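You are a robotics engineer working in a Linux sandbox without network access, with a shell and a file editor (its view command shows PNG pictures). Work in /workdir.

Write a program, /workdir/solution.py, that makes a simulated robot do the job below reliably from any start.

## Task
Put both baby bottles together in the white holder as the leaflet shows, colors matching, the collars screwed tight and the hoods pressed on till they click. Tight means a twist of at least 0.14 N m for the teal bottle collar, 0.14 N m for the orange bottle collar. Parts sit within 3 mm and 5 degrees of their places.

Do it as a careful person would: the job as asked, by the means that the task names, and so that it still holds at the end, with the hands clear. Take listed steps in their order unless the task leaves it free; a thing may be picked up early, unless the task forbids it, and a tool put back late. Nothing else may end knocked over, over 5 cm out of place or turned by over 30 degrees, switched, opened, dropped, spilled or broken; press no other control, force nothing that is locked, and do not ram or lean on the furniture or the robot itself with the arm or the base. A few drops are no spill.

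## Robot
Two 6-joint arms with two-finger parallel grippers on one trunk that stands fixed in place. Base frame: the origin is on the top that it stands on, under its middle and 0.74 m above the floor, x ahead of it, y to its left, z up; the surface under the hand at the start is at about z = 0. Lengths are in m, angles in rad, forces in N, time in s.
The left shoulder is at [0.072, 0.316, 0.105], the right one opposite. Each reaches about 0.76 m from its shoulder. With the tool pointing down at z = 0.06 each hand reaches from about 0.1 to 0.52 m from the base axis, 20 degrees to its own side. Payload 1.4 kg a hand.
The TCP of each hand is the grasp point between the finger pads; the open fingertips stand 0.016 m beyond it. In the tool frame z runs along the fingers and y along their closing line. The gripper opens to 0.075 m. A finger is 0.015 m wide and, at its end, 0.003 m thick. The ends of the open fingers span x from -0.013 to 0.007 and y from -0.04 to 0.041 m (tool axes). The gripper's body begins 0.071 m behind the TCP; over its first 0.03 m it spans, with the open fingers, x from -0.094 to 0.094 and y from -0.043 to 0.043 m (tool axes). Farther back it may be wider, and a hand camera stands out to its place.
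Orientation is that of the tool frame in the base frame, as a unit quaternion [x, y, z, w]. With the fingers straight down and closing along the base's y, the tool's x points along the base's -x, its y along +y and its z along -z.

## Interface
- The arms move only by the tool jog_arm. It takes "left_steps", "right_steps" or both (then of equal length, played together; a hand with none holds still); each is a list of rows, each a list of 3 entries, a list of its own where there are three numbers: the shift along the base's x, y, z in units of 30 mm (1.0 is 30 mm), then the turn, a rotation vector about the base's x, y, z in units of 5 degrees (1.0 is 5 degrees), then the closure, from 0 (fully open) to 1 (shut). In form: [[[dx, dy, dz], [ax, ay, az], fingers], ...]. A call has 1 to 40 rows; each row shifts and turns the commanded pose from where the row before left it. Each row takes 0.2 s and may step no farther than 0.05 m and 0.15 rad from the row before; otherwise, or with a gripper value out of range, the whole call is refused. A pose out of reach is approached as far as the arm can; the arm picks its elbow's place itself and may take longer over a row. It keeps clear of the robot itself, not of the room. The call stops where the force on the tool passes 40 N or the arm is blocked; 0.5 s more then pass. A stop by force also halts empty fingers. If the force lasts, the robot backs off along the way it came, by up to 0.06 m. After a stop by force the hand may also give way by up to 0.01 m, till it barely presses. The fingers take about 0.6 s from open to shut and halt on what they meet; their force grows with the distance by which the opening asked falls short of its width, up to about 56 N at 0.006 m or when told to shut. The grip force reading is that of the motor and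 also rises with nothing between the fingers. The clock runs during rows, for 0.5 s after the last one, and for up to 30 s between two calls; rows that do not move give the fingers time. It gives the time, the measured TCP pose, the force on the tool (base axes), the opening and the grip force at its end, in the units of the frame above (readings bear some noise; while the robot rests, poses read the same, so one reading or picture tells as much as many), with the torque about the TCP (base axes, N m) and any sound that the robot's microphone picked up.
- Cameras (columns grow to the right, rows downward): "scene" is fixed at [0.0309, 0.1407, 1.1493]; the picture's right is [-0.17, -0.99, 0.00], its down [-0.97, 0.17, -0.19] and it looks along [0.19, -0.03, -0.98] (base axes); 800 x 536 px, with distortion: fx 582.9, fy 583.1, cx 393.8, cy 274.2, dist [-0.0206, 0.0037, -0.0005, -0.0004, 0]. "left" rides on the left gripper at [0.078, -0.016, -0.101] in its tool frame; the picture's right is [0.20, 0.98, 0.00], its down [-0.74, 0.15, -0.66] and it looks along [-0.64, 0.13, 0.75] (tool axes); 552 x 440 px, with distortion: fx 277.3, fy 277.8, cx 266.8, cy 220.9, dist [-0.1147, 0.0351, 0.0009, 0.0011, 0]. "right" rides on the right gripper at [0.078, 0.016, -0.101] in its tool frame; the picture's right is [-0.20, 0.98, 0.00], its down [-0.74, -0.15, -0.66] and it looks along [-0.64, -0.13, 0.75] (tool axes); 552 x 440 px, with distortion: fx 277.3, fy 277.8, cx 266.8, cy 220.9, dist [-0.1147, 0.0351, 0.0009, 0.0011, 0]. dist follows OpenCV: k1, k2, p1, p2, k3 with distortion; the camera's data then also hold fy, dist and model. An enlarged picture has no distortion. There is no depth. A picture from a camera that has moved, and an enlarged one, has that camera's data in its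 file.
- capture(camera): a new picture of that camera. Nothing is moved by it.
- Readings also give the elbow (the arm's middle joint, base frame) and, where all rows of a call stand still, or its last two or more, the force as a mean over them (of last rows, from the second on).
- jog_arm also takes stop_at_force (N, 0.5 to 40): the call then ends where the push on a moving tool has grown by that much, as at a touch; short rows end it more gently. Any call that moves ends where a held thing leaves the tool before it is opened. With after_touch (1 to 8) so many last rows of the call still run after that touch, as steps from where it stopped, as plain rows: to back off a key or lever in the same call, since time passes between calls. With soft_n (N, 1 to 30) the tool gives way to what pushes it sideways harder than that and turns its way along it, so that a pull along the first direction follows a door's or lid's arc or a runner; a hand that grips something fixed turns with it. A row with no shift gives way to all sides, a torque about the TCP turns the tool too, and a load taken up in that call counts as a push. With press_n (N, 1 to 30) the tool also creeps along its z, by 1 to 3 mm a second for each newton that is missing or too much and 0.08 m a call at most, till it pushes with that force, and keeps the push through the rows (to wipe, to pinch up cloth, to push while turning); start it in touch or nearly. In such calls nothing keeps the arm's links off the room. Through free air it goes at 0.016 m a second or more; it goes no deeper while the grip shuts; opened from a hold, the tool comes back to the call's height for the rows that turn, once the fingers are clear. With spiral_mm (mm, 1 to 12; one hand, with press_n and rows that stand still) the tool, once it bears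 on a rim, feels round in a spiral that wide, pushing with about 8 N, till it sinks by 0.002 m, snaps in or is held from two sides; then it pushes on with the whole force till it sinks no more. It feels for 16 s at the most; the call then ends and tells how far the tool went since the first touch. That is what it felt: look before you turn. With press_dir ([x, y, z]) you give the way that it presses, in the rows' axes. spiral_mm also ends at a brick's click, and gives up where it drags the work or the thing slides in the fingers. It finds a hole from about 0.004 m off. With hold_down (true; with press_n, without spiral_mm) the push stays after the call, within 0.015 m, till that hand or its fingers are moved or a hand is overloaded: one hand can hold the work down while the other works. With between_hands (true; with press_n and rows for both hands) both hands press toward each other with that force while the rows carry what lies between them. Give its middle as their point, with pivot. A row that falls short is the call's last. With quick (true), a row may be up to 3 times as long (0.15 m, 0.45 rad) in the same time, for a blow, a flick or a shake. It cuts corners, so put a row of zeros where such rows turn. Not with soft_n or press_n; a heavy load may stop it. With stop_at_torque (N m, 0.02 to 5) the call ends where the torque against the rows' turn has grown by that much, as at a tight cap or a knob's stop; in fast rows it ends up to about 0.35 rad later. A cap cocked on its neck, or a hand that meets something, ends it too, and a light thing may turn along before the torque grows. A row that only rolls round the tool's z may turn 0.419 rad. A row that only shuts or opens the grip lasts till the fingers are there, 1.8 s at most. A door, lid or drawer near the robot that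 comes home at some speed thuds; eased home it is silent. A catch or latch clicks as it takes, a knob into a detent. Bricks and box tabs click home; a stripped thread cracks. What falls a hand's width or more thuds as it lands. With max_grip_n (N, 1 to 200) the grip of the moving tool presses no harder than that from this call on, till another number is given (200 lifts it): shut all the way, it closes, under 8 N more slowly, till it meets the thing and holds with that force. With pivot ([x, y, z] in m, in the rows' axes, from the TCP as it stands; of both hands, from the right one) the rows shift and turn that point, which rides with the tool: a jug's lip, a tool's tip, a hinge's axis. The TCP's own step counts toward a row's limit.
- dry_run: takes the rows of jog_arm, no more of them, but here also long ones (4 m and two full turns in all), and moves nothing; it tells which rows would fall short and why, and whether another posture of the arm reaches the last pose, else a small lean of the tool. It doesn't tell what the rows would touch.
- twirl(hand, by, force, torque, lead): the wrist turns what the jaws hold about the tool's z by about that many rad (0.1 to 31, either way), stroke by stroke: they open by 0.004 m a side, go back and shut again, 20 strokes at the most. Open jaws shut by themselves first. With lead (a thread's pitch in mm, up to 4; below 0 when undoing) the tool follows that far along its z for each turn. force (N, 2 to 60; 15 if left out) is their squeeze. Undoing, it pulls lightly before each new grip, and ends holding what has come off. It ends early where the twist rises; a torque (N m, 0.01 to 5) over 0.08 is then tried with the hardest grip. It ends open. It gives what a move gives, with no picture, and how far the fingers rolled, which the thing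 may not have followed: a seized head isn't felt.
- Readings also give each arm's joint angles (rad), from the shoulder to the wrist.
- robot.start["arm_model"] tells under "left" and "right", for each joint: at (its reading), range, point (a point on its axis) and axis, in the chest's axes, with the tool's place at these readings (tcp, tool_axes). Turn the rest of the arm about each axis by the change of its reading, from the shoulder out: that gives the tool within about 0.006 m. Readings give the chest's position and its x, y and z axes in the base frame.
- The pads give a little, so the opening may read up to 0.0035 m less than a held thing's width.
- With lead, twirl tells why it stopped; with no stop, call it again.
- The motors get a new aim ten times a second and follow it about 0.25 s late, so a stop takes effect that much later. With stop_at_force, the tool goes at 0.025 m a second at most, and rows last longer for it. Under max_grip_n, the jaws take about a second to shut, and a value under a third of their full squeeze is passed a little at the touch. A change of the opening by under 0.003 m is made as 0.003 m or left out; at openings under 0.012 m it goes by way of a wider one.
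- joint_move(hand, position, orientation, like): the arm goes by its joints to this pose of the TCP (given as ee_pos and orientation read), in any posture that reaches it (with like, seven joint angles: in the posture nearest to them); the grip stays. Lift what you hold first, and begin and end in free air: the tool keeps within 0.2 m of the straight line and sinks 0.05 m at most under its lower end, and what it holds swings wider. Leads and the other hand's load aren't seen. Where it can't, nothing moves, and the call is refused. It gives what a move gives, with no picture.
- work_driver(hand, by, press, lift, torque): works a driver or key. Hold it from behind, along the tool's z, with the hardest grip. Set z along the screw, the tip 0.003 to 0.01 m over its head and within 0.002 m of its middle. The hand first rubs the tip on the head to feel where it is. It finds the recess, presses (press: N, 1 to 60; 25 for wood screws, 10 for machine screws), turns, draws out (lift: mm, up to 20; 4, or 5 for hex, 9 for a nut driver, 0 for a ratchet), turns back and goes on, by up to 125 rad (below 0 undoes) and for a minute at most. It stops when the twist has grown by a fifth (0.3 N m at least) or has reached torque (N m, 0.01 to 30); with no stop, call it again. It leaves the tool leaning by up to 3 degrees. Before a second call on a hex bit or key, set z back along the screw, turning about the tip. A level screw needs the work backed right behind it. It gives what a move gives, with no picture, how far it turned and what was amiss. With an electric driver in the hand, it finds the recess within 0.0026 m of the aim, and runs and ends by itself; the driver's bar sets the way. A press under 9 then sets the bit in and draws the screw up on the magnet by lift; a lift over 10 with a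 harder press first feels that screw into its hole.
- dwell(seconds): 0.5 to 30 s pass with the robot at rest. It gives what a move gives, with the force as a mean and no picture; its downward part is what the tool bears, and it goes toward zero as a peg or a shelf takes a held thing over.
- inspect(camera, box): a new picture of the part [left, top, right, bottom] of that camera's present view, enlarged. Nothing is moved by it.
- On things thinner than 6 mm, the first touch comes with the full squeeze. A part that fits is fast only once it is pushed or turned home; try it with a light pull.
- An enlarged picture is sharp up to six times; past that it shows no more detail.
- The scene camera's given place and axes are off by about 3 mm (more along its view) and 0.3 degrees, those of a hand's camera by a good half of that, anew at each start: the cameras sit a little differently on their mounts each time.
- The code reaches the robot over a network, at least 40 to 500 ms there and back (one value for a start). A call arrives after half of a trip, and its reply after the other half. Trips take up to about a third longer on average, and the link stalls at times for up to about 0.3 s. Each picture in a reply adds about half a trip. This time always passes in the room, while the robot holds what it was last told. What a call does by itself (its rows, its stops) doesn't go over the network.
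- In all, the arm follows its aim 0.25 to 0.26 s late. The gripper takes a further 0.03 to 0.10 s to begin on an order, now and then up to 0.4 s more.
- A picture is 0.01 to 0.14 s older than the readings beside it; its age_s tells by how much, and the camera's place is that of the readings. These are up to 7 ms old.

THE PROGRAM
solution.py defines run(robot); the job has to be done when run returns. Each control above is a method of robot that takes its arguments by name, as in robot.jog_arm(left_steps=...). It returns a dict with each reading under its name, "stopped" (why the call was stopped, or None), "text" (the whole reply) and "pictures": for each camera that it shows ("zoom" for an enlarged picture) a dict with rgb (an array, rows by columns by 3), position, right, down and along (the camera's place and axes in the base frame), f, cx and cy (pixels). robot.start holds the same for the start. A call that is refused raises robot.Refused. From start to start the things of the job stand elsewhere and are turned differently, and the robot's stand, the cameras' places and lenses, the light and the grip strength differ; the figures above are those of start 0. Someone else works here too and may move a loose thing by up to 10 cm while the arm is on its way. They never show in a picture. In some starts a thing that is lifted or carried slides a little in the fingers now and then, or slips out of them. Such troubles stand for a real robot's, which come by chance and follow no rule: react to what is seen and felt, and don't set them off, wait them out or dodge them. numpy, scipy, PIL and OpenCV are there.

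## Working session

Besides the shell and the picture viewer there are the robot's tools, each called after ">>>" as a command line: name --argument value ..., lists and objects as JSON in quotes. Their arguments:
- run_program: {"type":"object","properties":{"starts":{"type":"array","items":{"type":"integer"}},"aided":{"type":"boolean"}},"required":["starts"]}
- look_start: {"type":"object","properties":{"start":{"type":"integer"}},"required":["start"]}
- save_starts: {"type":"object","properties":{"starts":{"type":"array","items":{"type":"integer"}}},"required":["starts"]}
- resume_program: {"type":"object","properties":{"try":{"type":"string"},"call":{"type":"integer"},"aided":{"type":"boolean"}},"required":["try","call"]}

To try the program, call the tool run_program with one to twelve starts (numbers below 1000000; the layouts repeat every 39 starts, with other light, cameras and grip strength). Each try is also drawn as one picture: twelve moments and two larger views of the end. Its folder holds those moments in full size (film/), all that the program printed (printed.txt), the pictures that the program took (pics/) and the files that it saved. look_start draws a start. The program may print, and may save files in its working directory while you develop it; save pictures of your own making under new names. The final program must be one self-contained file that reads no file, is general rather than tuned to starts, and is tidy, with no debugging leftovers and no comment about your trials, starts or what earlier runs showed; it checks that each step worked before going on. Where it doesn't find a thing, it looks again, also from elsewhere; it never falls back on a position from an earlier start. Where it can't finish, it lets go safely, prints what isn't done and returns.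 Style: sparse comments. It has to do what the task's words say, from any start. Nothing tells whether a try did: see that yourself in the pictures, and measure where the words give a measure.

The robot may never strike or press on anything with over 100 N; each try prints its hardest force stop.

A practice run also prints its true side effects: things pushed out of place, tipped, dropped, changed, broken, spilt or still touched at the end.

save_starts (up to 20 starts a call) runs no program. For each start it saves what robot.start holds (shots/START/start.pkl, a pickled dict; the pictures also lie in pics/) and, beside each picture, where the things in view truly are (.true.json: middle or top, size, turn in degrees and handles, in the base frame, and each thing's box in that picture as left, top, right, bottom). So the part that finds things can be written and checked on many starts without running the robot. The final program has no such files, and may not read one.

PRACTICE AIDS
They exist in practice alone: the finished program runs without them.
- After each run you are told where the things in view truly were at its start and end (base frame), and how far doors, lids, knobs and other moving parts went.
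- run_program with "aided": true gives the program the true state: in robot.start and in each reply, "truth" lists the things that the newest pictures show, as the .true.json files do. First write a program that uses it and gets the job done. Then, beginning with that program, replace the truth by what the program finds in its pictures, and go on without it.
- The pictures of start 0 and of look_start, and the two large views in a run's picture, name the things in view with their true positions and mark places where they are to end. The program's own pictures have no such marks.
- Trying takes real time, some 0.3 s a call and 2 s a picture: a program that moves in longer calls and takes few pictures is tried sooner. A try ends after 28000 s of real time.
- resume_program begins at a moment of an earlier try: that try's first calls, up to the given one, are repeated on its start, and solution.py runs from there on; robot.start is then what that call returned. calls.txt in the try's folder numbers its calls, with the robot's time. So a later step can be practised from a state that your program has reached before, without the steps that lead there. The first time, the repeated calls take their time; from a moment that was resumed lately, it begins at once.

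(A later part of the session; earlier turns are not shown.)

```bash
cd /workdir && cat src/plan.py src/job.py
```

```text
HEADINGS = np.radians(np.arange(0, 360, 10))
SPINS = placed(0, 0, HEADINGS)


class Seat:
    """Where a part is to go, how high above that it is lined up, and what it goes onto."""

    def __init__(self, T, rise, under=()):
        self.T, self.rise, self.under = T, rise, list(under)


class Planner(Scout):
    """Chooses grips; a grip is an arm and the tool's lean from the part's axis. Scores below zero mean no way."""

    def ease(self, arm, T, rise, blocks, opening):
        """Scores of tool poses T (..., 4, 4) that are reached from straight above."""
        Q, free = arm.solve(np.stack([lifted(T.reshape(-1, 4, 4), z) for z in np.linspace(0, rise, 4)], 1))
        free = np.where(np.abs(np.diff(Q, axis=1)).max((1, 2)) < 1.0, free.min(1), -1)
        score = np.full(len(free), -1.0)
        if (ok := (free > 0.05) & (T[..., 2, 2].ravel() < 0.1)).any():
            clear = clearance(arm, Q[ok].reshape(-1, 6), blocks, None, opening, None, 0.012).reshape(-1, 4).min(1)
            score[ok] = np.where(clear > 0.001, np.minimum(clear / 0.012, 1) * np.minimum(free[ok] / 0.25, 1) ** 0.5
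                                 + 0.1 * np.minimum(free[ok], 0.6) + 2 * np.minimum(clear, 0.03), -1)
        return score.reshape(T.shape[:-2])

    def ways_to_take(self, arm, part, T, lean, coarse=False):
        """Scores and tool poses for gripping the part as it rests at T (..., 4, 4), each turned alike from the vertical."""
        first = T.reshape(-1, 4, 4)[0]
        rolls = np.array([0] if coarse else [0, -0.15, 0.15, -0.3, 0.3])
        upright = abs(first[2, 2]) > 0.8
        tools = T[..., None, :, :] @ part.grasp(HEADINGS[::4 if coarse else 1] if upright else np.pi * (lean < 0) + rolls, lean)
        score = self.ease(arm, tools, part.headroom(first), self.blocks([part]), part.span)
        return score * (1 if upright else 1 - 0.6 * np.abs(rolls)), tools

    def ways_to_put(self, arm, part, seat, grip):
        """Scores and part poses for seating the part with the tool at grip in its frame."""
        poses = seat.T @ SPINS
        rise = max(seat.rise, part.headroom(seat.T))
        return self.ease(arm, poses @ grip, rise, self.blocks([part, *seat.under]), part.span), poses

    def grips(self, score, leans):
        found = [(score(arm, lean), arm, lean) for arm in self.arms.values() for lean in np.radians(leans)]
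        return sorted((g for g in found if g[0] > 0), key=lambda g: -g[0])

    def plan(self, part, seat):
        """Score, arm, lean and, if the part has to be set down on the way, where; the score is zero if there is no way."""
        takes = self.grips(lambda arm, lean: self.ways_to_take(arm, part, part.T, lean)[0].max(),
                           np.arange(-40, 61, 10) if part.T[2, 2] > 0.8 else np.arange(-130, 131, 10))
        puts = self.grips(lambda arm, lean: self.ways_to_put(arm, part, seat, part.grasp(0.0, lean))[0].max()
                          - 0.1 * abs(lean - 0.6), np.arange(0, 91, 10))
        plans = [(min(a, b) + 0.1 * (a + b), arm, lean, None) for a, arm, lean in takes for b, *same in puts if same == [arm, lean]]
        if max((p[0] for p in plans), default=0) < 0.7 and takes and puts:
            plans += self.relays(part, takes, puts)
        return max(plans, key=lambda p: p[0], default=(0, None, None, None))

    def free_spots(self, part, R):
        """Poses on the table, well clear of all else, for the part turned about the vertical from R."""
        spots = self.rng.uniform([0.12, -0.5, 0], [0.45, 0.5, 2 * np.pi], (500, 3))
        T = placed(*spots.T) @ part.on_table(R)
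        P = part.balls()[:, :3] @ np.swapaxes(T[:, :3, :3], 1, 2) + T[:, None, :3, 3]
        clear = np.min([b.distance(P).min(1) for b in self.blocks([part]) + FIXTURES], 0)
        return T[(clear > 0.03) & self.table.bare(P).all(1)][:90]

    def relays(self, part, takes, puts):
        """Plans that set the part down where a better grip can be had."""
        plans = []
        for R in [np.eye(3)] * (part.kind != 'vent') + [part.T[:3, :3]] * bool(part.T[2, 2] < 0.8):
            T, upright = self.free_spots(part, R), R[2, 2] > 0.8
            if len(T) == 0:
                continue
            there = lambda a, arm, lean: np.minimum(a, self.ways_to_take(arm, part, T, lean, True)[0].max(1))
            second = np.max([there(*g) for g in puts if (0.3 < g[2] < 0.75 if upright else g[2] > 0.8)] or [-np.ones(len(T))], 0)
            far = np.linalg.norm(T[:, :3, 3] - self.cal.holder()[:3, 3], axis=1)
            for g in [g for g in takes if not upright or abs(g[2]) < 1.1][:8]:
                score = np.minimum(there(*g), second)
                score = np.where(score > 0, 0.65 * score * (1 - 0.1 * far), -1)
                plans.append((score.max(), g[1], g[2], T[np.argmax(score)]))
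        return [p for p in plans if p[0] > 0]

    def circling(self, arm, part, T, lean, skip):
        """Joint readings of grips all round the part at T, and which of them are free."""
        Q, free = arm.solve(T @ part.grasp(np.radians(np.arange(0, 360, 5)), lean))
        free = free > 0.06
        if free.any():
            free[free] = clearance(arm, Q[free], self.blocks(skip), None, 0.075) > 0.008
        return Q, free

    def sweep(self, stack, collar, T):
        """Arm, lean and falling headings of the best stroke round the collar."""
        options = []
        for arm in self.arms.values():
            for lean in np.radians([10, 15, 20, 30, 40]):
                Q, free = self.circling(arm, collar, T, lean, stack.members)
                linked = np.tile(free & np.roll(free, -1) & (np.abs(np.roll(Q, -1, 0) - Q).max(1) < 0.25), 2)
                length, first = max((np.argmin(linked[i:i + len(Q)]), i) for i in range(len(Q)))
                spare = max(length - 32, 0) // 2
                headings = np.radians(5 * (first + np.arange(length - spare, spare - 1, -1)))
                options.append((min(length, 26) * (1 - lean), arm, lean, headings))
        score, *best = max(options, key=lambda o: o[0])
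        if score < 2:
            raise Trouble(f'no room to turn the {collar.name}')
        return best

    def stiffest(self, stack, hood):
        """Arm, lean and heading of the grip that loads the soft wrist least when it pushes the hood down."""
        options = []
        for arm in self.arms.values():
            for lean in np.radians(np.arange(0, 45, 5)):
                Q, free = self.circling(arm, hood, hood.T, lean, stack.members)
                strain = np.linalg.norm(arm.levers(Q)[:, 3:], axis=1) + 0.1 * np.maximum(0.2 - arm.freedom(Q), 0)
                options += [(strain[i], arm, lean, np.radians(5 * i)) for i in np.flatnonzero(free)]
        if not options:
            raise Trouble(f'no room to press the {hood.name}')
        return min(options, key=lambda o: o[0])[1:]


class Hands(Planner):
    """Takes parts, keeps track of them in the fingers and sets them down."""

    def spot(self, arm, part):
        """Find a loose part where it was thought to be."""
        wide = loose(part.T, 7, 4, 8, 7)
        if self.see(self.close_up(arm.side, [part], 0.025), part, wide):
            return
        part.refuted.append((carry(part.T, part.level * UP), part.T[:3, 2]))
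        part.T = None
        raise Trouble(f'the {part.name} is not where it was')

    def take(self, arm, part, lean):
        self.park(self.partner(arm))
        self.fingers(arm, part.span)
        for attempt in range(3):
            score, tools = self.ways_to_take(arm, part, part.T, lean)
            if score.max() < 0:
                raise Trouble(f'no way to grip the {part.name}')
            near = np.array([gap(T, self.tool(arm))[1] for T in tools]) * min(attempt, 1)
            tool, rise = tools[np.argmax(np.where(score > 0, score - near, -9))], part.headroom(part.T)
            far, turned = gap(lifted(tool, rise), self.tool(arm))
            if attempt and far < 0.015 and turned < 0.2:
                break
            self.travel(arm, arm.solve(lifted(tool, rise))[0], floor=part.T[2, 3] * (part.T[2, 2] < 0) + rise / 2)
            self.spot(arm, part)
        if not self.check_table():
            raise Trouble('a part has been moved')
        self.line(arm, lifted(tool, rise))
        self.line(arm, lifted(tool, 0.016))
        if not self.lower(arm, tool):
            raise Trouble(f'the fingers do not get round the {part.name}')
        self.settle(arm, tool, 0.001)
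        self.fingers(arm, 0, part.squeeze)
        if not part.width - 0.011 < arm.opening < part.width + 0.004:
            part.cov = loose(part.T, 6, 2, 10, 3)
            raise Trouble(f'missed the {part.name}')
        self.attach(arm, part)
        self.line(arm, lifted(self.tool(arm), rise))
        self.watch(arm, part)

    def attach(self, arm, part):
        """The fingers centre the part and square its axis to the closing line."""
        T = inv(self.tool(arm)) @ part.T
        middle, z = carry(T, part.level * UP) * [1, 0, 1], unit(T[:3, 2] * [1, 0, 1])
        part.hand, part.T = arm, pose(np.stack([np.cross([0, 1, 0], z), [0, 1, 0], z], 1), middle - part.level * z)
        part.cov = part.spread(1.2, 0.5, 1.2, 0.7, 1.5)

    def watch(self, arm, part, view=None):
        """Make sure of the held part, which may have slid in the fingers."""
        if arm.opening < 0.005:
            raise Trouble(f'the {part.name} slipped out')
        view = view or self.close_up(arm.side, [part], 0.02)
        part.cov = part.cov + part.spread(0.4, 0.1, 0.4, 0.2, 0.7)
        if not any(self.see(view, part, part.spread(mm, 1, mm, 2, 2 * mm)) for mm in (4, 10)):
            raise Trouble(f'the {part.name} does not show in the fingers')

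    def bring(self, arm, part, seat):
        """Carry the held part to hang above the seat; gives its axes there."""
        self.park(self.partner(arm))
        score, poses = self.ways_to_put(arm, part, seat, inv(part.T))
        if score.max() < 0:
            raise Trouble(f'no way to set the {part.name} down')
        T = poses[np.argmax(score)]
        self.travel(arm, arm.solve(lifted(T, seat.rise) @ inv(part.T))[0], speed=0.7)
        return T[:3, :3]

    def let_go(self, arm, part):
        part.rest(self.where(part))
        part.cov = loose(part.T, 3, 1.5, 4, 2)
        self.fingers(arm, part.span)
        self.line(arm, lifted(self.tool(arm), part.headroom(part.T)))

    def set_down(self, arm, part, T):
        """Leave the held part on the table at T."""
        axes = self.bring(arm, part, Seat(T, 0.03))
        self.watch(arm, part)
        self.line(arm, pose(axes, T[:3, 3] + 0.018 * UP) @ inv(part.T))
        self.lower(arm, pose(axes, T[:3, 3] + 0.001 * UP) @ inv(part.T))
        self.let_go(arm, part)

    def set_aside(self, arm, part):
        """Leave the held part at a free spot nearby, standing if that can be done."""
        options, here = [], self.where(part)[:3, 3]
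        for k, rest in enumerate(part.attitudes()):
            for T in self.free_spots(part, rest[:3, :3])[:40]:
                score = self.ways_to_put(arm, part, Seat(T, 0.03), inv(part.T))[0].max()
                if score > 0:
                    options.append((score - 2 * k - np.linalg.norm(T[:3, 3] - here), T))
        if not options:
            raise Trouble(f'no room for the {part.name}')
        T = max(options, key=lambda o: o[0])[1]
        axes = self.bring(arm, part, Seat(T, 0.03))
        self.lower(arm, pose(axes, T[:3, 3] + 0.001 * UP) @ inv(part.T))
        self.let_go(arm, part)


class Job(Hands):
    # Heights above its place at which a part is first lined up, looked at again and let go.
    APPROACH = {'bottle': (0.045, 0.034, 0.001), 'vent': (None, 0.035, 0.011), 'teat': (0.025, 0.014, 0.001),
                'collar': (0.06, 0.022, 0.0), 'hood': (0.055, 0.02, 0.0)}
    TIGHT = 0.22

    def seat(self, part, stack):
        if not stack.members:
            stack.T = self.cal.holder() @ standing([stack.x, 0, stack.FLOOR])
        return Seat(stack.above(stack.height(part)), self.APPROACH[part.kind][0] or part.shape.height + 0.005, stack.members)

    def see_stack(self, view, stack):
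        stack.steady()
        return self.see(view, stack, loose(stack.T, 5, 1, 0, 1))

    def line_up(self, arm, part, stack):
        """Look at the held part and at its place; false if that does not show."""
        if stack.members:
            view = self.close_up(arm.side, [part, stack], 0.015)
            self.watch(arm, part, view)
            return self.see_stack(view, stack)
        self.watch(arm, part)
        self.cal.loosen(1)
        return self.look_at_holder(arm.side)

    def place(self, arm, part, stack):
        _, near, drop = self.APPROACH[part.kind]
        axes = self.bring(arm, part, self.seat(part, stack))
        tool = lambda z: pose(axes, self.seat(part, stack).T[:3, 3] + z * UP) @ inv(part.T)
        for _ in range(3):
            if not self.line_up(arm, part, stack):
                raise Trouble(f'the place of the {part.name} does not show')
            self.line(arm, tool(self.seat(part, stack).rise - 0.004))
            self.line(arm, tool(near))
            self.line_up(arm, part, stack)
            self.settle(arm, tool(near - 0.003), 0.001)
            if self.lower(arm, tool(drop)) and arm.opening > 0.005:
                return self.let_go(arm, part)
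            self.line(arm, tool(self.seat(part, stack).rise))
        raise Trouble(f'the {part.name} does not go down')

    def sits(self, arm, part, stack):
        """Whether the part is seen to be in its place, from where the hand is or from elsewhere."""
        for attempt in range(3):
            part.T, part.cov = self.seat(part, stack).T, part.spread(1.2, 1.2, 0.7, 1, 1)
            if attempt:
                Q, _ = self.viewpoints(arm, carry(part.T, part.outline()[-28:]), 0.16, 0.3, part)
                if len(Q):
                    self.travel(arm, self.rng.choice(Q))
            view = self.close_up(arm.side, [part, stack] if stack.members else [part], 0.02)
            if stack.members and self.see_stack(view, stack):
                part.T = self.seat(part, stack).T
            if self.see(view, part, part.spread(4, 4, 6, 9, 9)):
                miss = carry(part.T, part.level * UP) - carry(self.seat(part, stack).T, part.level * UP)
                if np.hypot(*miss[:2]) < 0.0045 and abs(miss[2]) < 0.003 and part.T[2, 2] > np.cos(np.radians(4.5)):
                    return True
                if attempt:
                    return False
        part.T = None
        return False

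    def mount(self, step):
        """Put one part of this step in its place, the one that is easiest to get there."""
        options = []
        for stack in [s for s in self.stacks if len(s.members) == step]:
            for part in [p for p in self.parts if p.name == stack.parts[step].name and not p.seated and p.T is not None]:
                if not any(plan[0] > 0.9 for plan, _, _ in options):
                    options.append((self.plan(part, self.seat(part, stack)), part, stack))
        if not options:
            raise Trouble(f'a {self.stacks[0].parts[step].kind} is not to be found')
        (score, arm, lean, relay), part, stack = max(options, key=lambda o: o[0][0])
        if score == 0:
            raise Trouble(f'no way to get the {part.name} to its place')
        self.take(arm, part, lean)
        if relay is not None:
            return self.set_down(arm, part, relay)
        self.heard = ''
        self.place(arm, part, stack)
        if not self.sits(arm, part, stack):
            raise Trouble(f'the {part.name} does not sit right')
        if not stack.members:
            stack.T = part.T
        part.seated, stack.members[part] = True, stack.height(part)
        stack.steady()

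    def straddle(self, arm, stack, grip):
        """Bring the open fingers round the stack's top; grip gives their pose from the stack as last seen."""
        self.park(self.partner(arm))
        self.fingers(arm, 0.075)
        hovers = lifted(grip(), 0.04) @ pose(rot(np.arange(0, 0.7, 0.1)[:, None] * [0, -1, 0]), np.zeros(3))
        Q, free = arm.solve(hovers)
        self.travel(arm, Q[np.argmax(np.minimum(free, 0.08))])
        if not self.see_stack(self.close_up(arm.side, [stack], 0.02), stack):
            raise Trouble(f'the {stack.colour} bottle does not show')
        self.line(arm, lifted(grip(), 0.003))
        self.settle(arm, grip(), 0.001)
        return hovers[np.argmax(np.minimum(free, 0.08))]

    def clamp(self, arm, part, force):
        self.fingers(arm, 0, force)
        if abs(arm.opening - part.width) > 0.006:
            raise Trouble(f'missed the {part.name}')

    def twist_felt(self, arm):
        return self.call('dwell', seconds=0.5)[arm.side + '_torque'][2]

    def screw(self, stack):
        """Turn the collar stroke by stroke, pressing the bottle onto the holder so that it holds still until the collar is tight."""
        collar = list(stack.members)[-1]
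        frame = lambda turned: stack.above(stack.height(collar) - 0.006 - min(turned * stack.PITCH / (2 * np.pi), stack.TRAVEL))
        arm, lean, headings = self.sweep(stack, collar, frame(7))
        stroke = lambda turned: np.array([frame(turned + headings[0] - h) @ collar.grasp(h, lean) for h in headings])
        middle = len(headings) // 2
        hover = self.straddle(arm, stack, lambda: stroke(0)[middle])
        self.glide(arm, stroke(0)[middle:], 0.6)
        idle, turned, push = self.twist_felt(arm), 0.0, 15
        while True:
            self.glide(arm, stroke(turned)[::-1], 0.9)
            self.settle(arm, stroke(turned)[0], 0.001)
            self.clamp(arm, collar, 2 * push + 4)
            Q = arm.solve(stroke(turned))[0]
            pressed = arm.leaning(Q, push)
            stopped = self.follow(arm, np.array([Q[0], pressed[0]]), 0.2) or self.follow(arm, pressed, 0.6)
            felt, turned = self.twist_felt(arm) - idle, turned + headings[0] - headings[-1]
            if not stopped:
                self.follow(arm, np.array([pressed[-1], Q[-1]]), 0.2)
            self.fingers(arm, 0.075)
            if stopped or turned > 40:
                raise Trouble(f'the {collar.name} does not get tight')
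            if felt > self.TIGHT and turned > 8:
                break
            push = min(push + 3 * (turned > 14), 27)
        self.glide(arm, stroke(turned)[:middle - 1:-1], 0.9)
        self.line(arm, hover)
        stack.members[collar] -= stack.TRAVEL
        stack.fast.add(collar)

    def press(self, stack):
        """Grip the hood and push it down harder and harder till it clicks."""
        hood = list(stack.members)[-1]
        arm, lean, heading = self.stiffest(stack, hood)
        hover = self.straddle(arm, stack, lambda: stack.above(stack.height(hood)) @ hood.grasp(heading, lean))
        self.clamp(arm, hood, 48)
        aim = q = self.joints(arm)
        for force in range(10, 60, 5):
            if 'snap' in self.heard or self.now[arm.side + '_force'][2] > 35:
                break
            last, aim = aim, arm.leaning(q, force)
            if self.follow(arm, np.array([last, aim]), 0.2):
                aim = self.joints(arm)
                break
        self.follow(arm, np.array([aim, self.joints(arm)]), 0.2)
        self.fingers(arm, 0.075)
        self.line(arm, hover)
        if 'snap' not in self.heard:
            raise Trouble(f'the {hood.name} does not click')
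        stack.members[hood] -= 0.0015
        stack.fast.add(hood)

    def advance(self):
        """Do the next thing that the leaflet shows; false when there is none."""
        for stack in self.stacks:
            for part in list(stack.members)[-1:]:
                if part.kind in ('collar', 'hood') and part not in stack.fast:
                    (self.screw if part.kind == 'collar' else self.press)(stack)
                    return True
        step = min(len(stack.members) for stack in self.stacks)
        if step < 5:
            self.mount(step)
        return step < 5

    def free_hands(self):
        for arm in self.arms.values():
            part = self.held(arm)
            if part and arm.opening > 0.005:
                self.set_aside(arm, part)
            elif part:
                part.hand = part.T = None
            self.fingers(arm, 0.075)

    def undone(self):
        out = []
        for stack in self.stacks:
            out += [f'the {part.name} is not on the {stack.colour} side' for part in stack.parts[len(stack.members):]]
            out += [f'the {part.name} is not fast' for part in stack.members if part.kind in ('collar', 'hood') and part not in stack.fast]
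        return out


def run(robot):
    job, troubles = Job(robot), 0
    job.rise()
    while troubles < 12:
        try:
            job.free_hands()
            job.survey()
            while job.advance():
                pass
            break
        except (Trouble, robot.Refused) as trouble:
            troubles += 1
            print('Trouble:', trouble)
    for arm in job.arms.values():
        job.park(arm)
    print('Not done: ' + '; '.join(job.undone()) if job.undone() else 'Both bottles are together.')
```

```bash
cd /workdir && cat dev/aid.py dev/lib.py dev/td.py dev/td8.py dev/td7.py; cat pr; ls; ls shots/0 shots/0/pics; cat shots/0/pics/*scene.true.json | head -c 3500
```

```text
import pickle, time
LOGV = []
def truthT(o):
    R = rot([0, 0, np.radians(o['yaw'])])
    if o['tilt'] > 45: R = R @ rot([np.radians(o['tilt']), 0, 0])
    return pose(R, np.array(o['centre']) - R[:, 2] * o['size'][2] / 2)
KINDS = {'tall baby bottle': ('bottle', lambda: bottle_shape(140, TEAL)), 'short baby bottle': ('bottle', lambda: bottle_shape(90, ORANGE)),
         'long vent tube': ('vent', lambda: vent_shape(141)), 'short vent tube': ('vent', lambda: vent_shape(91)), 'wide teat': ('teat', teat_shape),
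         'teal bottle collar': ('collar', lambda: collar_shape(TEAL)), 'orange bottle collar': ('collar', lambda: collar_shape(ORANGE)),
         'teal bottle hood': ('hood', lambda: hood_shape(TEAL)), 'orange bottle hood': ('hood', lambda: hood_shape(ORANGE))}
def from_truth(rig, things):
    rig.parts, rig.others = [], [Block(pose(rot([0, 0.49, 0]), [0.57, 0.0, 0.133]), [0.01, 0.25, 0.16])]
    for o in things:
        T = pose(rot([0, 0, np.radians(o['yaw'])]), o['centre']); s = np.array(o['size']) / 2
        if o['name'] in KINDS:
            k, mk = KINDS[o['name']]; p = Part(o['name'], k, mk()); p.rest(truthT(o))
            p.cov = seen_from(pose(p.T[:3, :3], [0, 0, 0]), spread(3, 3, 1, .3, .3, 3 if k == 'vent' else 0)); rig.parts.append(p)
        elif o['name'] == 'bottle holder':
            if not rig.holder_found: rig.cal.loosen(3, truthT(o)); rig.holder_found = True
        elif o['name'] == 'drying stand': rig.others += [Block(pose(T[:3, :3], [*o['centre'][:2], 0]), [s[0], s[1], .006])] + [post(*carry(T, p)[:2], .012, .05) for p in ([-.045, 0, 0], [-.1, 0, 0]) if abs(p[0]) < s[0] and abs(p[1]) < s[1]]
        elif 'leaflet' in o['name']: pass
        else: rig.others.append(Block(T, s))
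def fmt(T): return np.round(untwist(T) * np.repeat([1e3, 57.3], 3), 1)
def spy(rig):
    old = rig.picture
    def pic(*a, **k):
        v = old(*a, **k); LOGV.append(dict(rgb=v.rgb, f=v.f, c=v.c, T=v.T, name=v.name, q=v.q, t=rig.now['t'], doubt=rig.cal.doubt(v.name, v.q))); return v
    rig.picture = pic
def done():
    pickle.dump(LOGV, open('log.pkl', 'wb')); print(' ' * 3000)
for f in ('src/kin.py','src/vis.py','src/arm.py','src/cal.py','src/parts.py','src/find.py','src/rig.py','src/scout.py','src/plan.py','src/job.py','dev/aid.py'): exec(open(f).read())
import sys; sys.path.insert(0,'dev'); from mont import mont
np.set_printoptions(suppress=True,linewidth=200)
rng=np.random.default_rng(0)
none=lambda P:np.zeros(len(P),bool)
class Fake:
    def __init__(s,n): s.start=pickle.load(open(f'shots/{n}/start.pkl','rb'))
def logview(e):
    v=View(dict(rgb=e['rgb'],f=e['f'],cx=e['c'][0],cy=e['c'][1],right=e['T'][:3,0],down=e['T'][:3,1],along=e['T'][:3,2],position=e['T'][:3,3])); v.name=e['name']; v.q=e['q']; return v
def draw(im,v,shape,T,col=(255,0,255),r=1):
    for q in image_edges(v,shape.edges(inv(T)[:3,3]),T)[0]: cv2.circle(im,tuple(np.clip(np.round(q),-99,9999).astype(int)),r,col,-1)
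exec(open('dev/lib.py').read())
import json,os
def armballs(job,grow=0.02):
    out=[]
    for a in job.arms.values():
        C,r=a.balls(job.joints(a)); out.append(np.c_[C,r+grow])
    return np.vstack(out)
def truth_of(n):
    th=json.load(open(f'shots/{n%39}/pics/000_scene.true.json'))['things']
    if n%39==31: th.append({'name':'wide teat','centre':[0.406,0.39,0.012],'size':[.042,.042,.038],'yaw':-22,'tilt':115})
    return th
def chart(n):
    if n<39:
        job=Job(Fake(n)); v=job.lens['scene']; c=Chart(v.T[:3,3]); c.add(v,armballs(job))
    else:
        L=pickle.load(open(f'tiles/{n}.pkl','rb')); job=Job(Fake(n%39)); c=Chart(L[0]['T'][:3,3])
        for e in L: c.add(logview(e),e['balls']+[0,0,0,.02])
    c.colour(); return job,c
if __name__=='__main__':
    ims=[]
    for n in map(int,sys.argv[1:]):
        job,c=chart(n); m=c.maps
        im=sum(m[t][...,None]*np.array(col) for t,col in((TEAL,(0,160,160)),(ORANGE,(255,110,0)),(BLUE,(0,0,255)),(GREEN,(0,200,0)),(WHITE,(110,110,110)),(CREAM,(130,0,60))))
        ims.append(cv2.resize(np.hstack([c.rgb[100:,50:1850],np.clip(im,0,255).astype(np.uint8)[100:,50:1850]]),None,fx=.5,fy=.5,interpolation=cv2.INTER_AREA))
    cv2.imwrite('/tmp/m.png',np.vstack(ims)[...,::-1])
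exec(open('dev/td.py').read().split("if __name__")[0])
NAMES={'tall bottle':'tall baby bottle','short bottle':'short baby bottle','tall vent':'long vent tube','short vent':'short vent tube','teat':'wide teat'}
tname=lambda p:NAMES.get(p.name) or p.name.replace(' ',' bottle ')
def report(job,c,th):
    s=' '.join('%s%.2f'%(k[0],v) for k,v in job.shares.items())+' pegs%d cl%d'%(len(job.pegs),len(job.others))
    def err(name,T,h):
        mid=carry(T,[0,0,h/2]); o=min([o for o in th if o['name']==name],key=lambda o:np.linalg.norm(o['centre']-mid))
        return 1000*np.linalg.norm(o['centre']-mid),abs(min(o['tilt'],180-o['tilt'])-np.degrees(np.arccos(abs(T[2,2]).clip(0,1)))) if T[2,2]>-.9 else 180
    for p in job.parts:
        nm=p.name[0]+p.kind[:2]
        if p.T is None:
            vis=min(c.known[tuple(np.clip(c.project(carry(truthT(o),p.outline())).astype(int),0,[1899,999]).T[::-1])].mean() for o in th if o['name']==tname(p))
            g=[err(tname(p),x.T,p.shape.height) for x in job.guesses if x.name==p.name]
            s+=' %s:%s'%(nm,'MISS' if vis>.85 else 'hid')+''.join('?(%.0f,%.0f)'%e for e in g)
        else:
            d,a=err(tname(p),p.T,p.shape.height)
            if d>18 or a>15: s+=' %s!BAD(%.0f,%.0f)'%(nm,d,a)
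    return s
if __name__=='__main__':
  for n in map(int,sys.argv[1:]):
    t0=time.time(); job,c=chart(n); job.read(c,True); print(n,report(job,c,truth_of(n)),'%.0fs'%(time.time()-t0),flush=True)
    for b in job.others:
        P=carry(b.T,np.array([[x,y,0] for x,y in((-1,-1),(-1,1),(1,1),(1,-1))])*b.half); cv2.polylines(c.rgb,[c.project(P*[1,1,0]).astype(np.int32)],True,(255,0,255),2)
    for p in job.parts:
        if p.T is not None: draw(c.rgb,c,p.shape,inv(c.T)@p.T,(0,255,255))
    cv2.imwrite('/tmp/d%d.png'%n,cv2.resize(c.rgb[150:,50:1850],None,fx=.5,fy=.5,interpolation=cv2.INTER_AREA)[...,::-1])
exec(open('dev/td.py').read().split("if __name__")[0])
tiles=[]
for a in sys.argv[1:]:
    n,key=a.split(':'); n=int(n); job,c=chart(n); m=c.maps
    im=np.clip(sum(m[t][...,None]*np.array(col) for t,col in((TEAL,(0,160,160)),(ORANGE,(255,110,0)),(BLUE,(0,0,255)),(GREEN,(0,200,0)),(WHITE,(110,110,110)),(CREAM,(130,0,60)))),0,255).astype(np.uint8)
    for o in truth_of(n):
        if ''.join(w[0] for w in o['name'].split())==key:
            u,v=c.project(o['centre']).astype(int); t=np.hstack([np.pad(a,((99,99),(99,99),(0,0)))[v+99-90:v+99+90,u+99-90:u+99+90] for a in(c.rgb,im)]).copy()
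            cv2.putText(t,a,(2,12),0,.45,(255,255,255)); tiles.append(t)
tiles+=[tiles[0]*0]*(-len(tiles)%4)
cv2.imwrite('/tmp/m.png',np.vstack([np.hstack(tiles[i:i+4]) for i in range(0,len(tiles),4)])[...,::-1])
#!/bin/sh
grep -v '^ *$' /workdir/runs/$1*/printed.txt | sed 's/ None / /; s/ baby bottle//g; s/ bottle / /g; s/  */ /g' | cut -c1-${2:-260}
__pycache__
dev
mk
pics
pr
runs
shots
solution.py
src
src_old1
start0
tiles
v
shots/0:
pics
start.pkl

shots/0/pics:
000_left.json
000_left.png
000_left.true.json
000_right.json
000_right.png
000_right.true.json
000_scene.json
000_scene.png
000_scene.true.json
{"time_s": 0.0, "things": [{"name": "bottle holder", "centre": [0.385, 0.137, 0.016], "size": [0.204, 0.1, 0.032], "yaw": -107.0, "tilt": 0, "foot_top_z": [0.0, 0.032], "box": [310, 175, 417, 238]}, {"name": "tall baby bottle", "centre": [0.329, 0.425, 0.07], "size": [0.056, 0.056, 0.14], "yaw": -85.0, "tilt": 0, "foot_top_z": [0.0, 0.14], "box": [194, 230, 241, 272]}, {"name": "long vent tube", "centre": [0.214, 0.253, 0.013], "size": [0.042, 0.042, 0.141], "yaw": -54.0, "tilt": 83, "foot_top_z": [-0.021, 0.047], "box": [296, 273, 349, 329]}, {"name": "wide teat", "centre": [0.504, 0.487, 0.019], "size": [0.042, 0.042, 0.038], "yaw": 59.0, "tilt": 0, "foot_top_z": [0.0, 0.038], "box": [178, 171, 199, 191]}, {"name": "short baby bottle", "centre": [0.224, 0.384, 0.045], "size": [0.056, 0.056, 0.09], "yaw": 131.0, "tilt": 0, "foot_top_z": [0.0, 0.09], "box": [231, 287, 268, 320]}, {"name": "short vent tube", "centre": [0.462, 0.589, 0.017], "size": [0.042, 0.042, 0.091], "yaw": 135.0, "tilt": 82, "foot_top_z": [-0.01, 0.043], "box": [115, 187, 157, 222]}, {"name": "wide teat", "centre": [0.141, 0.14, 0.019], "size": [0.042, 0.042, 0.038], "yaw": -16.0, "tilt": 0, "foot_top_z":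 [0.0, 0.038], "box": [372, 315, 394, 337]}, {"name": "teal bottle collar", "centre": [0.219, 0.049, 0.01], "size": [0.056, 0.056, 0.02], "yaw": 161.0, "tilt": 0, "foot_top_z": [0.0, 0.02], "box": [407, 265, 436, 294]}, {"name": "teal bottle hood", "centre": [0.256, -0.176, 0.024], "size": [0.056, 0.056, 0.048], "yaw": -146.0, "tilt": 0, "foot_top_z": [0.0, 0.048], "box": [513, 228, 543, 258]}, {"name": "orange bottle collar", "centre": [0.241, -0.085, 0.01], "size": [0.056, 0.056, 0.02], "yaw": -75.0, "tilt": 0, "foot_top_z": [0.0, 0.02], "box": [471, 244, 499, 272]}, {"name": "orange bottle hood", "centre": [0.434, -0.045, 0.024], "size": [0.056, 0.056, 0.048], "yaw": 85.0, "tilt": 0, "foot_top_z": [0.0, 0.048], "box": [433, 156, 461, 185]}, {"name": "pink button rim", "centre": [0.315, -0.34, 0.012], "size": [0.029, 0.028, 0.024], "yaw": -90.0, "tilt": 0, "foot_top_z": [0.0, 0.024], "box": [594, 193, 609, 208]}, {"name": "orange button rim", "centre": [0.385, -0.41, 0.012], "size": [0.035, 0.033, 0.024], "yaw": -90.0, "tilt": 0, "foot_top_z": [0.0, 0.024], "box": [621, 154, 636, 172]}, {"name": "red button rim", "centre": [0.315, -0.41, 0.012], "size": [0.035, 0.033, 0.024], "yaw": -90.0, "tilt": 0, "foot_top_z": [0.0, 0.024], "box": [625, 186, 643, 204]}, {"name": "blue button rim", "centre": [0.245, -0.34, 0.012], "size": [0.035, 0.033, 0.024], "yaw": -90.0, "tilt": 0, "foot_top_z": [0.0, 0.024], "box": [600, 225, 619, 243]}, {"name": "green button rim", "centre": [0.385, -0.48, 0.012], "size": [0.035, 0.033, 0.024], "yaw": -90.0, "tilt": 0, "foot_top_z": [0.0, 0.024], "box": [649, 154, 653, 166]}]}
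```

View /workdir/start0/pics/000_scene.png

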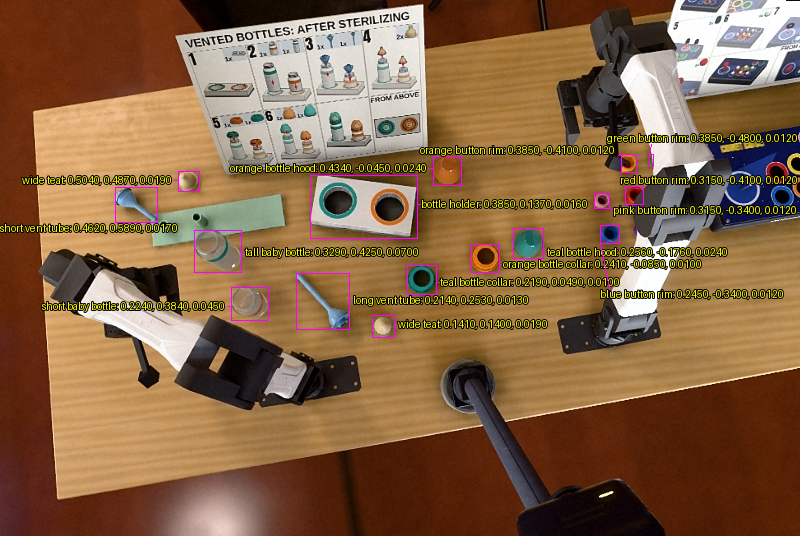

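```bash
cd /workdir && cat dev/resume.py dev/res.sh; cat dev/e11.py; ls runs | tail -5; ls runs/019*/ | head -20; head -5 runs/019*/calls.txt | cut -c1-200; cat dev/mont.py
```

```text
def restore(robot):
    np.set_printoptions(suppress=True)
    pics = {c: robot.capture(camera=c) for c in ('left', 'right', 'scene')}
    class R:
        start = dict(robot.dwell(seconds=0.5), pictures={c: p['pictures'][c] for c, p in pics.items()})
    job = Job(R); job.robot = robot; spy(job)
    from_truth(job, job.now['truth'])
    job.cal.x, job.cal.P, job.cal.mounts = STATE['x'], STATE['P'], STATE['mounts']
    for h, a in job.arms.items(): a.error = job.cal.x[job.cal.SLOT[h]][:16]; a.closure = STATE['closure'][h]
    job.parts = []
    for name, T, cov, hand in STATE['parts']:
        k, mk = KINDS[name]; p = Part(name, k, mk()); p.T, p.cov, p.hand = T, cov, job.arms.get(hand); job.parts.append(p)
    return job
def named(job, n, near=None):
    return min((p for p in job.parts if p.name == n), key=lambda p: 0 if near is None else np.linalg.norm((job.where(p)[:3, 3] - near.T[:3, 3])[:2]))
def tt(job, *parts):
    out = []
    for part in parts:
        c = [o for o in job.now['truth'] if o['name'] == getattr(part, 'name', part)]
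        if c:
            o = min(c, key=lambda o: np.linalg.norm(np.array(o['centre']) - job.where(part)[:3, 3])) if len(c) > 1 else c[0]
            out.append('%s:%s y%d t%d' % (o['name'].split()[-1][:3], np.round(np.array(o['centre']) * 1000).astype(int), o['yaw'], o['tilt']))
    return ' '.join(out)
def turn_about(job, arm, centre, angle, dz=0.0, speed=0.5, **k):
    T = job.tool(arm); t = np.linspace(0, 1, 20)
    return job.glide(arm, pose(rot(t[:, None] * angle * UP), centre + t[:, None] * dz * UP) @ shifted(T, -centre), speed, **k)
#!/bin/sh
# res.sh state.pkl script
cd /workdir; python - "$1" <<'P' > dev/_state.py
import sys,base64
print("\nimport base64\nSTATE = pickle.loads(base64.b64decode(%r))\n" % base64.b64encode(open(sys.argv[1],'rb').read()))
P
sed '/^def run(/,$d' dev/e6.py > dev/_e6.py; ./mk src/job.py dev/aid.py dev/_state.py dev/_e6.py dev/resume.py "$2"
def run(robot):
    job = Job(robot); out = []
    try:
        for arm in job.arms.values():
            q = job.joints(arm); up = q - [0, 0.45, 0, 0, 0, 0]
            job.follow(arm, np.vstack([between(q, up, 0.01), between(up, HOME, 0.01)]))
        lens = job.lens['scene']; w, h = lens.w, lens.h
        for swing in (-0.7, -2.0, 0.5):
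            for arm in job.arms.values(): job.travel(arm, np.r_[swing, HOME[1:]])
            balls = np.vstack([np.c_[a.balls(job.joints(a))] for a in job.arms.values()])
            for x in (0, 0.47):
                for y in (0, 0.47):
                    v = job.picture('scene', [int(x * w), int(y * h), int((x + 0.53) * w), int((y + 0.53) * h)])
                    out.append(dict(rgb=v.rgb, f=v.f, c=v.c, T=v.T, name=v.name, q=v.q, balls=balls, swing=swing, truth=job.now['truth']))
    finally:
        pickle.dump(out, open('tiles.pkl', 'wb')); print(job.now['t']); print(' ' * 3000)
019_start55
019_start58
019_start64
019_start70
019_start74
runs/019_start42/:
calls.txt
film
film.png
pics
printed.txt
solution.py
tiles.pkl

runs/019_start50/:
calls.txt
film
film.png
pics
printed.txt
solution.py
tiles.pkl

runs/019_start53/:
calls.txt
==> runs/019_start42/calls.txt <==
1 3.3 s jog_arm
2 6.7 s jog_arm
3 7.7 s jog_arm
4 8.6 s jog_arm
5 9.9 s dwell

==> runs/019_start50/calls.txt <==
1 3.6 s jog_arm
2 6.9 s jog_arm
3 7.9 s jog_arm
4 8.8 s jog_arm
5 10.1 s dwell

==> runs/019_start53/calls.txt <==
1 3.4 s jog_arm
2 6.6 s jog_arm
3 7.3 s jog_arm
4 8.1 s jog_arm
5 9.2 s dwell

==> runs/019_start55/calls.txt <==
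1 3.4 s jog_arm
2 6.5 s jog_arm
3 7.3 s jog_arm
4 8.1 s jog_arm
5 9.3 s dwell

==> runs/019_start58/calls.txt <==
1 3.7 s jog_arm
2 7.1 s jog_arm
3 8.1 s jog_arm
4 9.4 s jog_arm
5 10.7 s dwell

==> runs/019_start64/calls.txt <==
1 3.5 s jog_arm
2 6.7 s jog_arm
3 7.5 s jog_arm
4 8.6 s jog_arm
5 9.7 s dwell

==> runs/019_start70/calls.txt <==
1 3.2 s jog_arm
2 6.5 s jog_arm
3 7.4 s jog_arm
4 8.3 s jog_arm
5 9.6 s dwell

==> runs/019_start74/calls.txt <==
1 3.2 s jog_arm
2 6.5 s jog_arm
3 7.3 s jog_arm
4 8.2 s jog_arm
5 9.4 s dwell
import sys,cv2,numpy as np
def mont(files,out,cols=2,scale=1.0):
    ims=[cv2.imread(f) if isinstance(f,str) else f for f in files]
    if scale!=1: ims=[cv2.resize(i,None,fx=scale,fy=scale,interpolation=cv2.INTER_AREA) for i in ims]
    while len(ims)%cols: ims.append(np.zeros((2,2,3),np.uint8))
    rows=[]
    for k in range(0,len(ims),cols):
        r=ims[k:k+cols];H=max(i.shape[0] for i in r)
        rows.append(np.hstack([cv2.copyMakeBorder(i,0,H-i.shape[0],0,2,0) for i in r]))
    W=max(r.shape[1] for r in rows)
    cv2.imwrite(out,np.vstack([cv2.copyMakeBorder(r,0,2,0,W-r.shape[1],0) for r in rows]))
if __name__=='__main__':
    mont(sys.argv[4:],sys.argv[1],int(sys.argv[2]),float(sys.argv[3]))
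```

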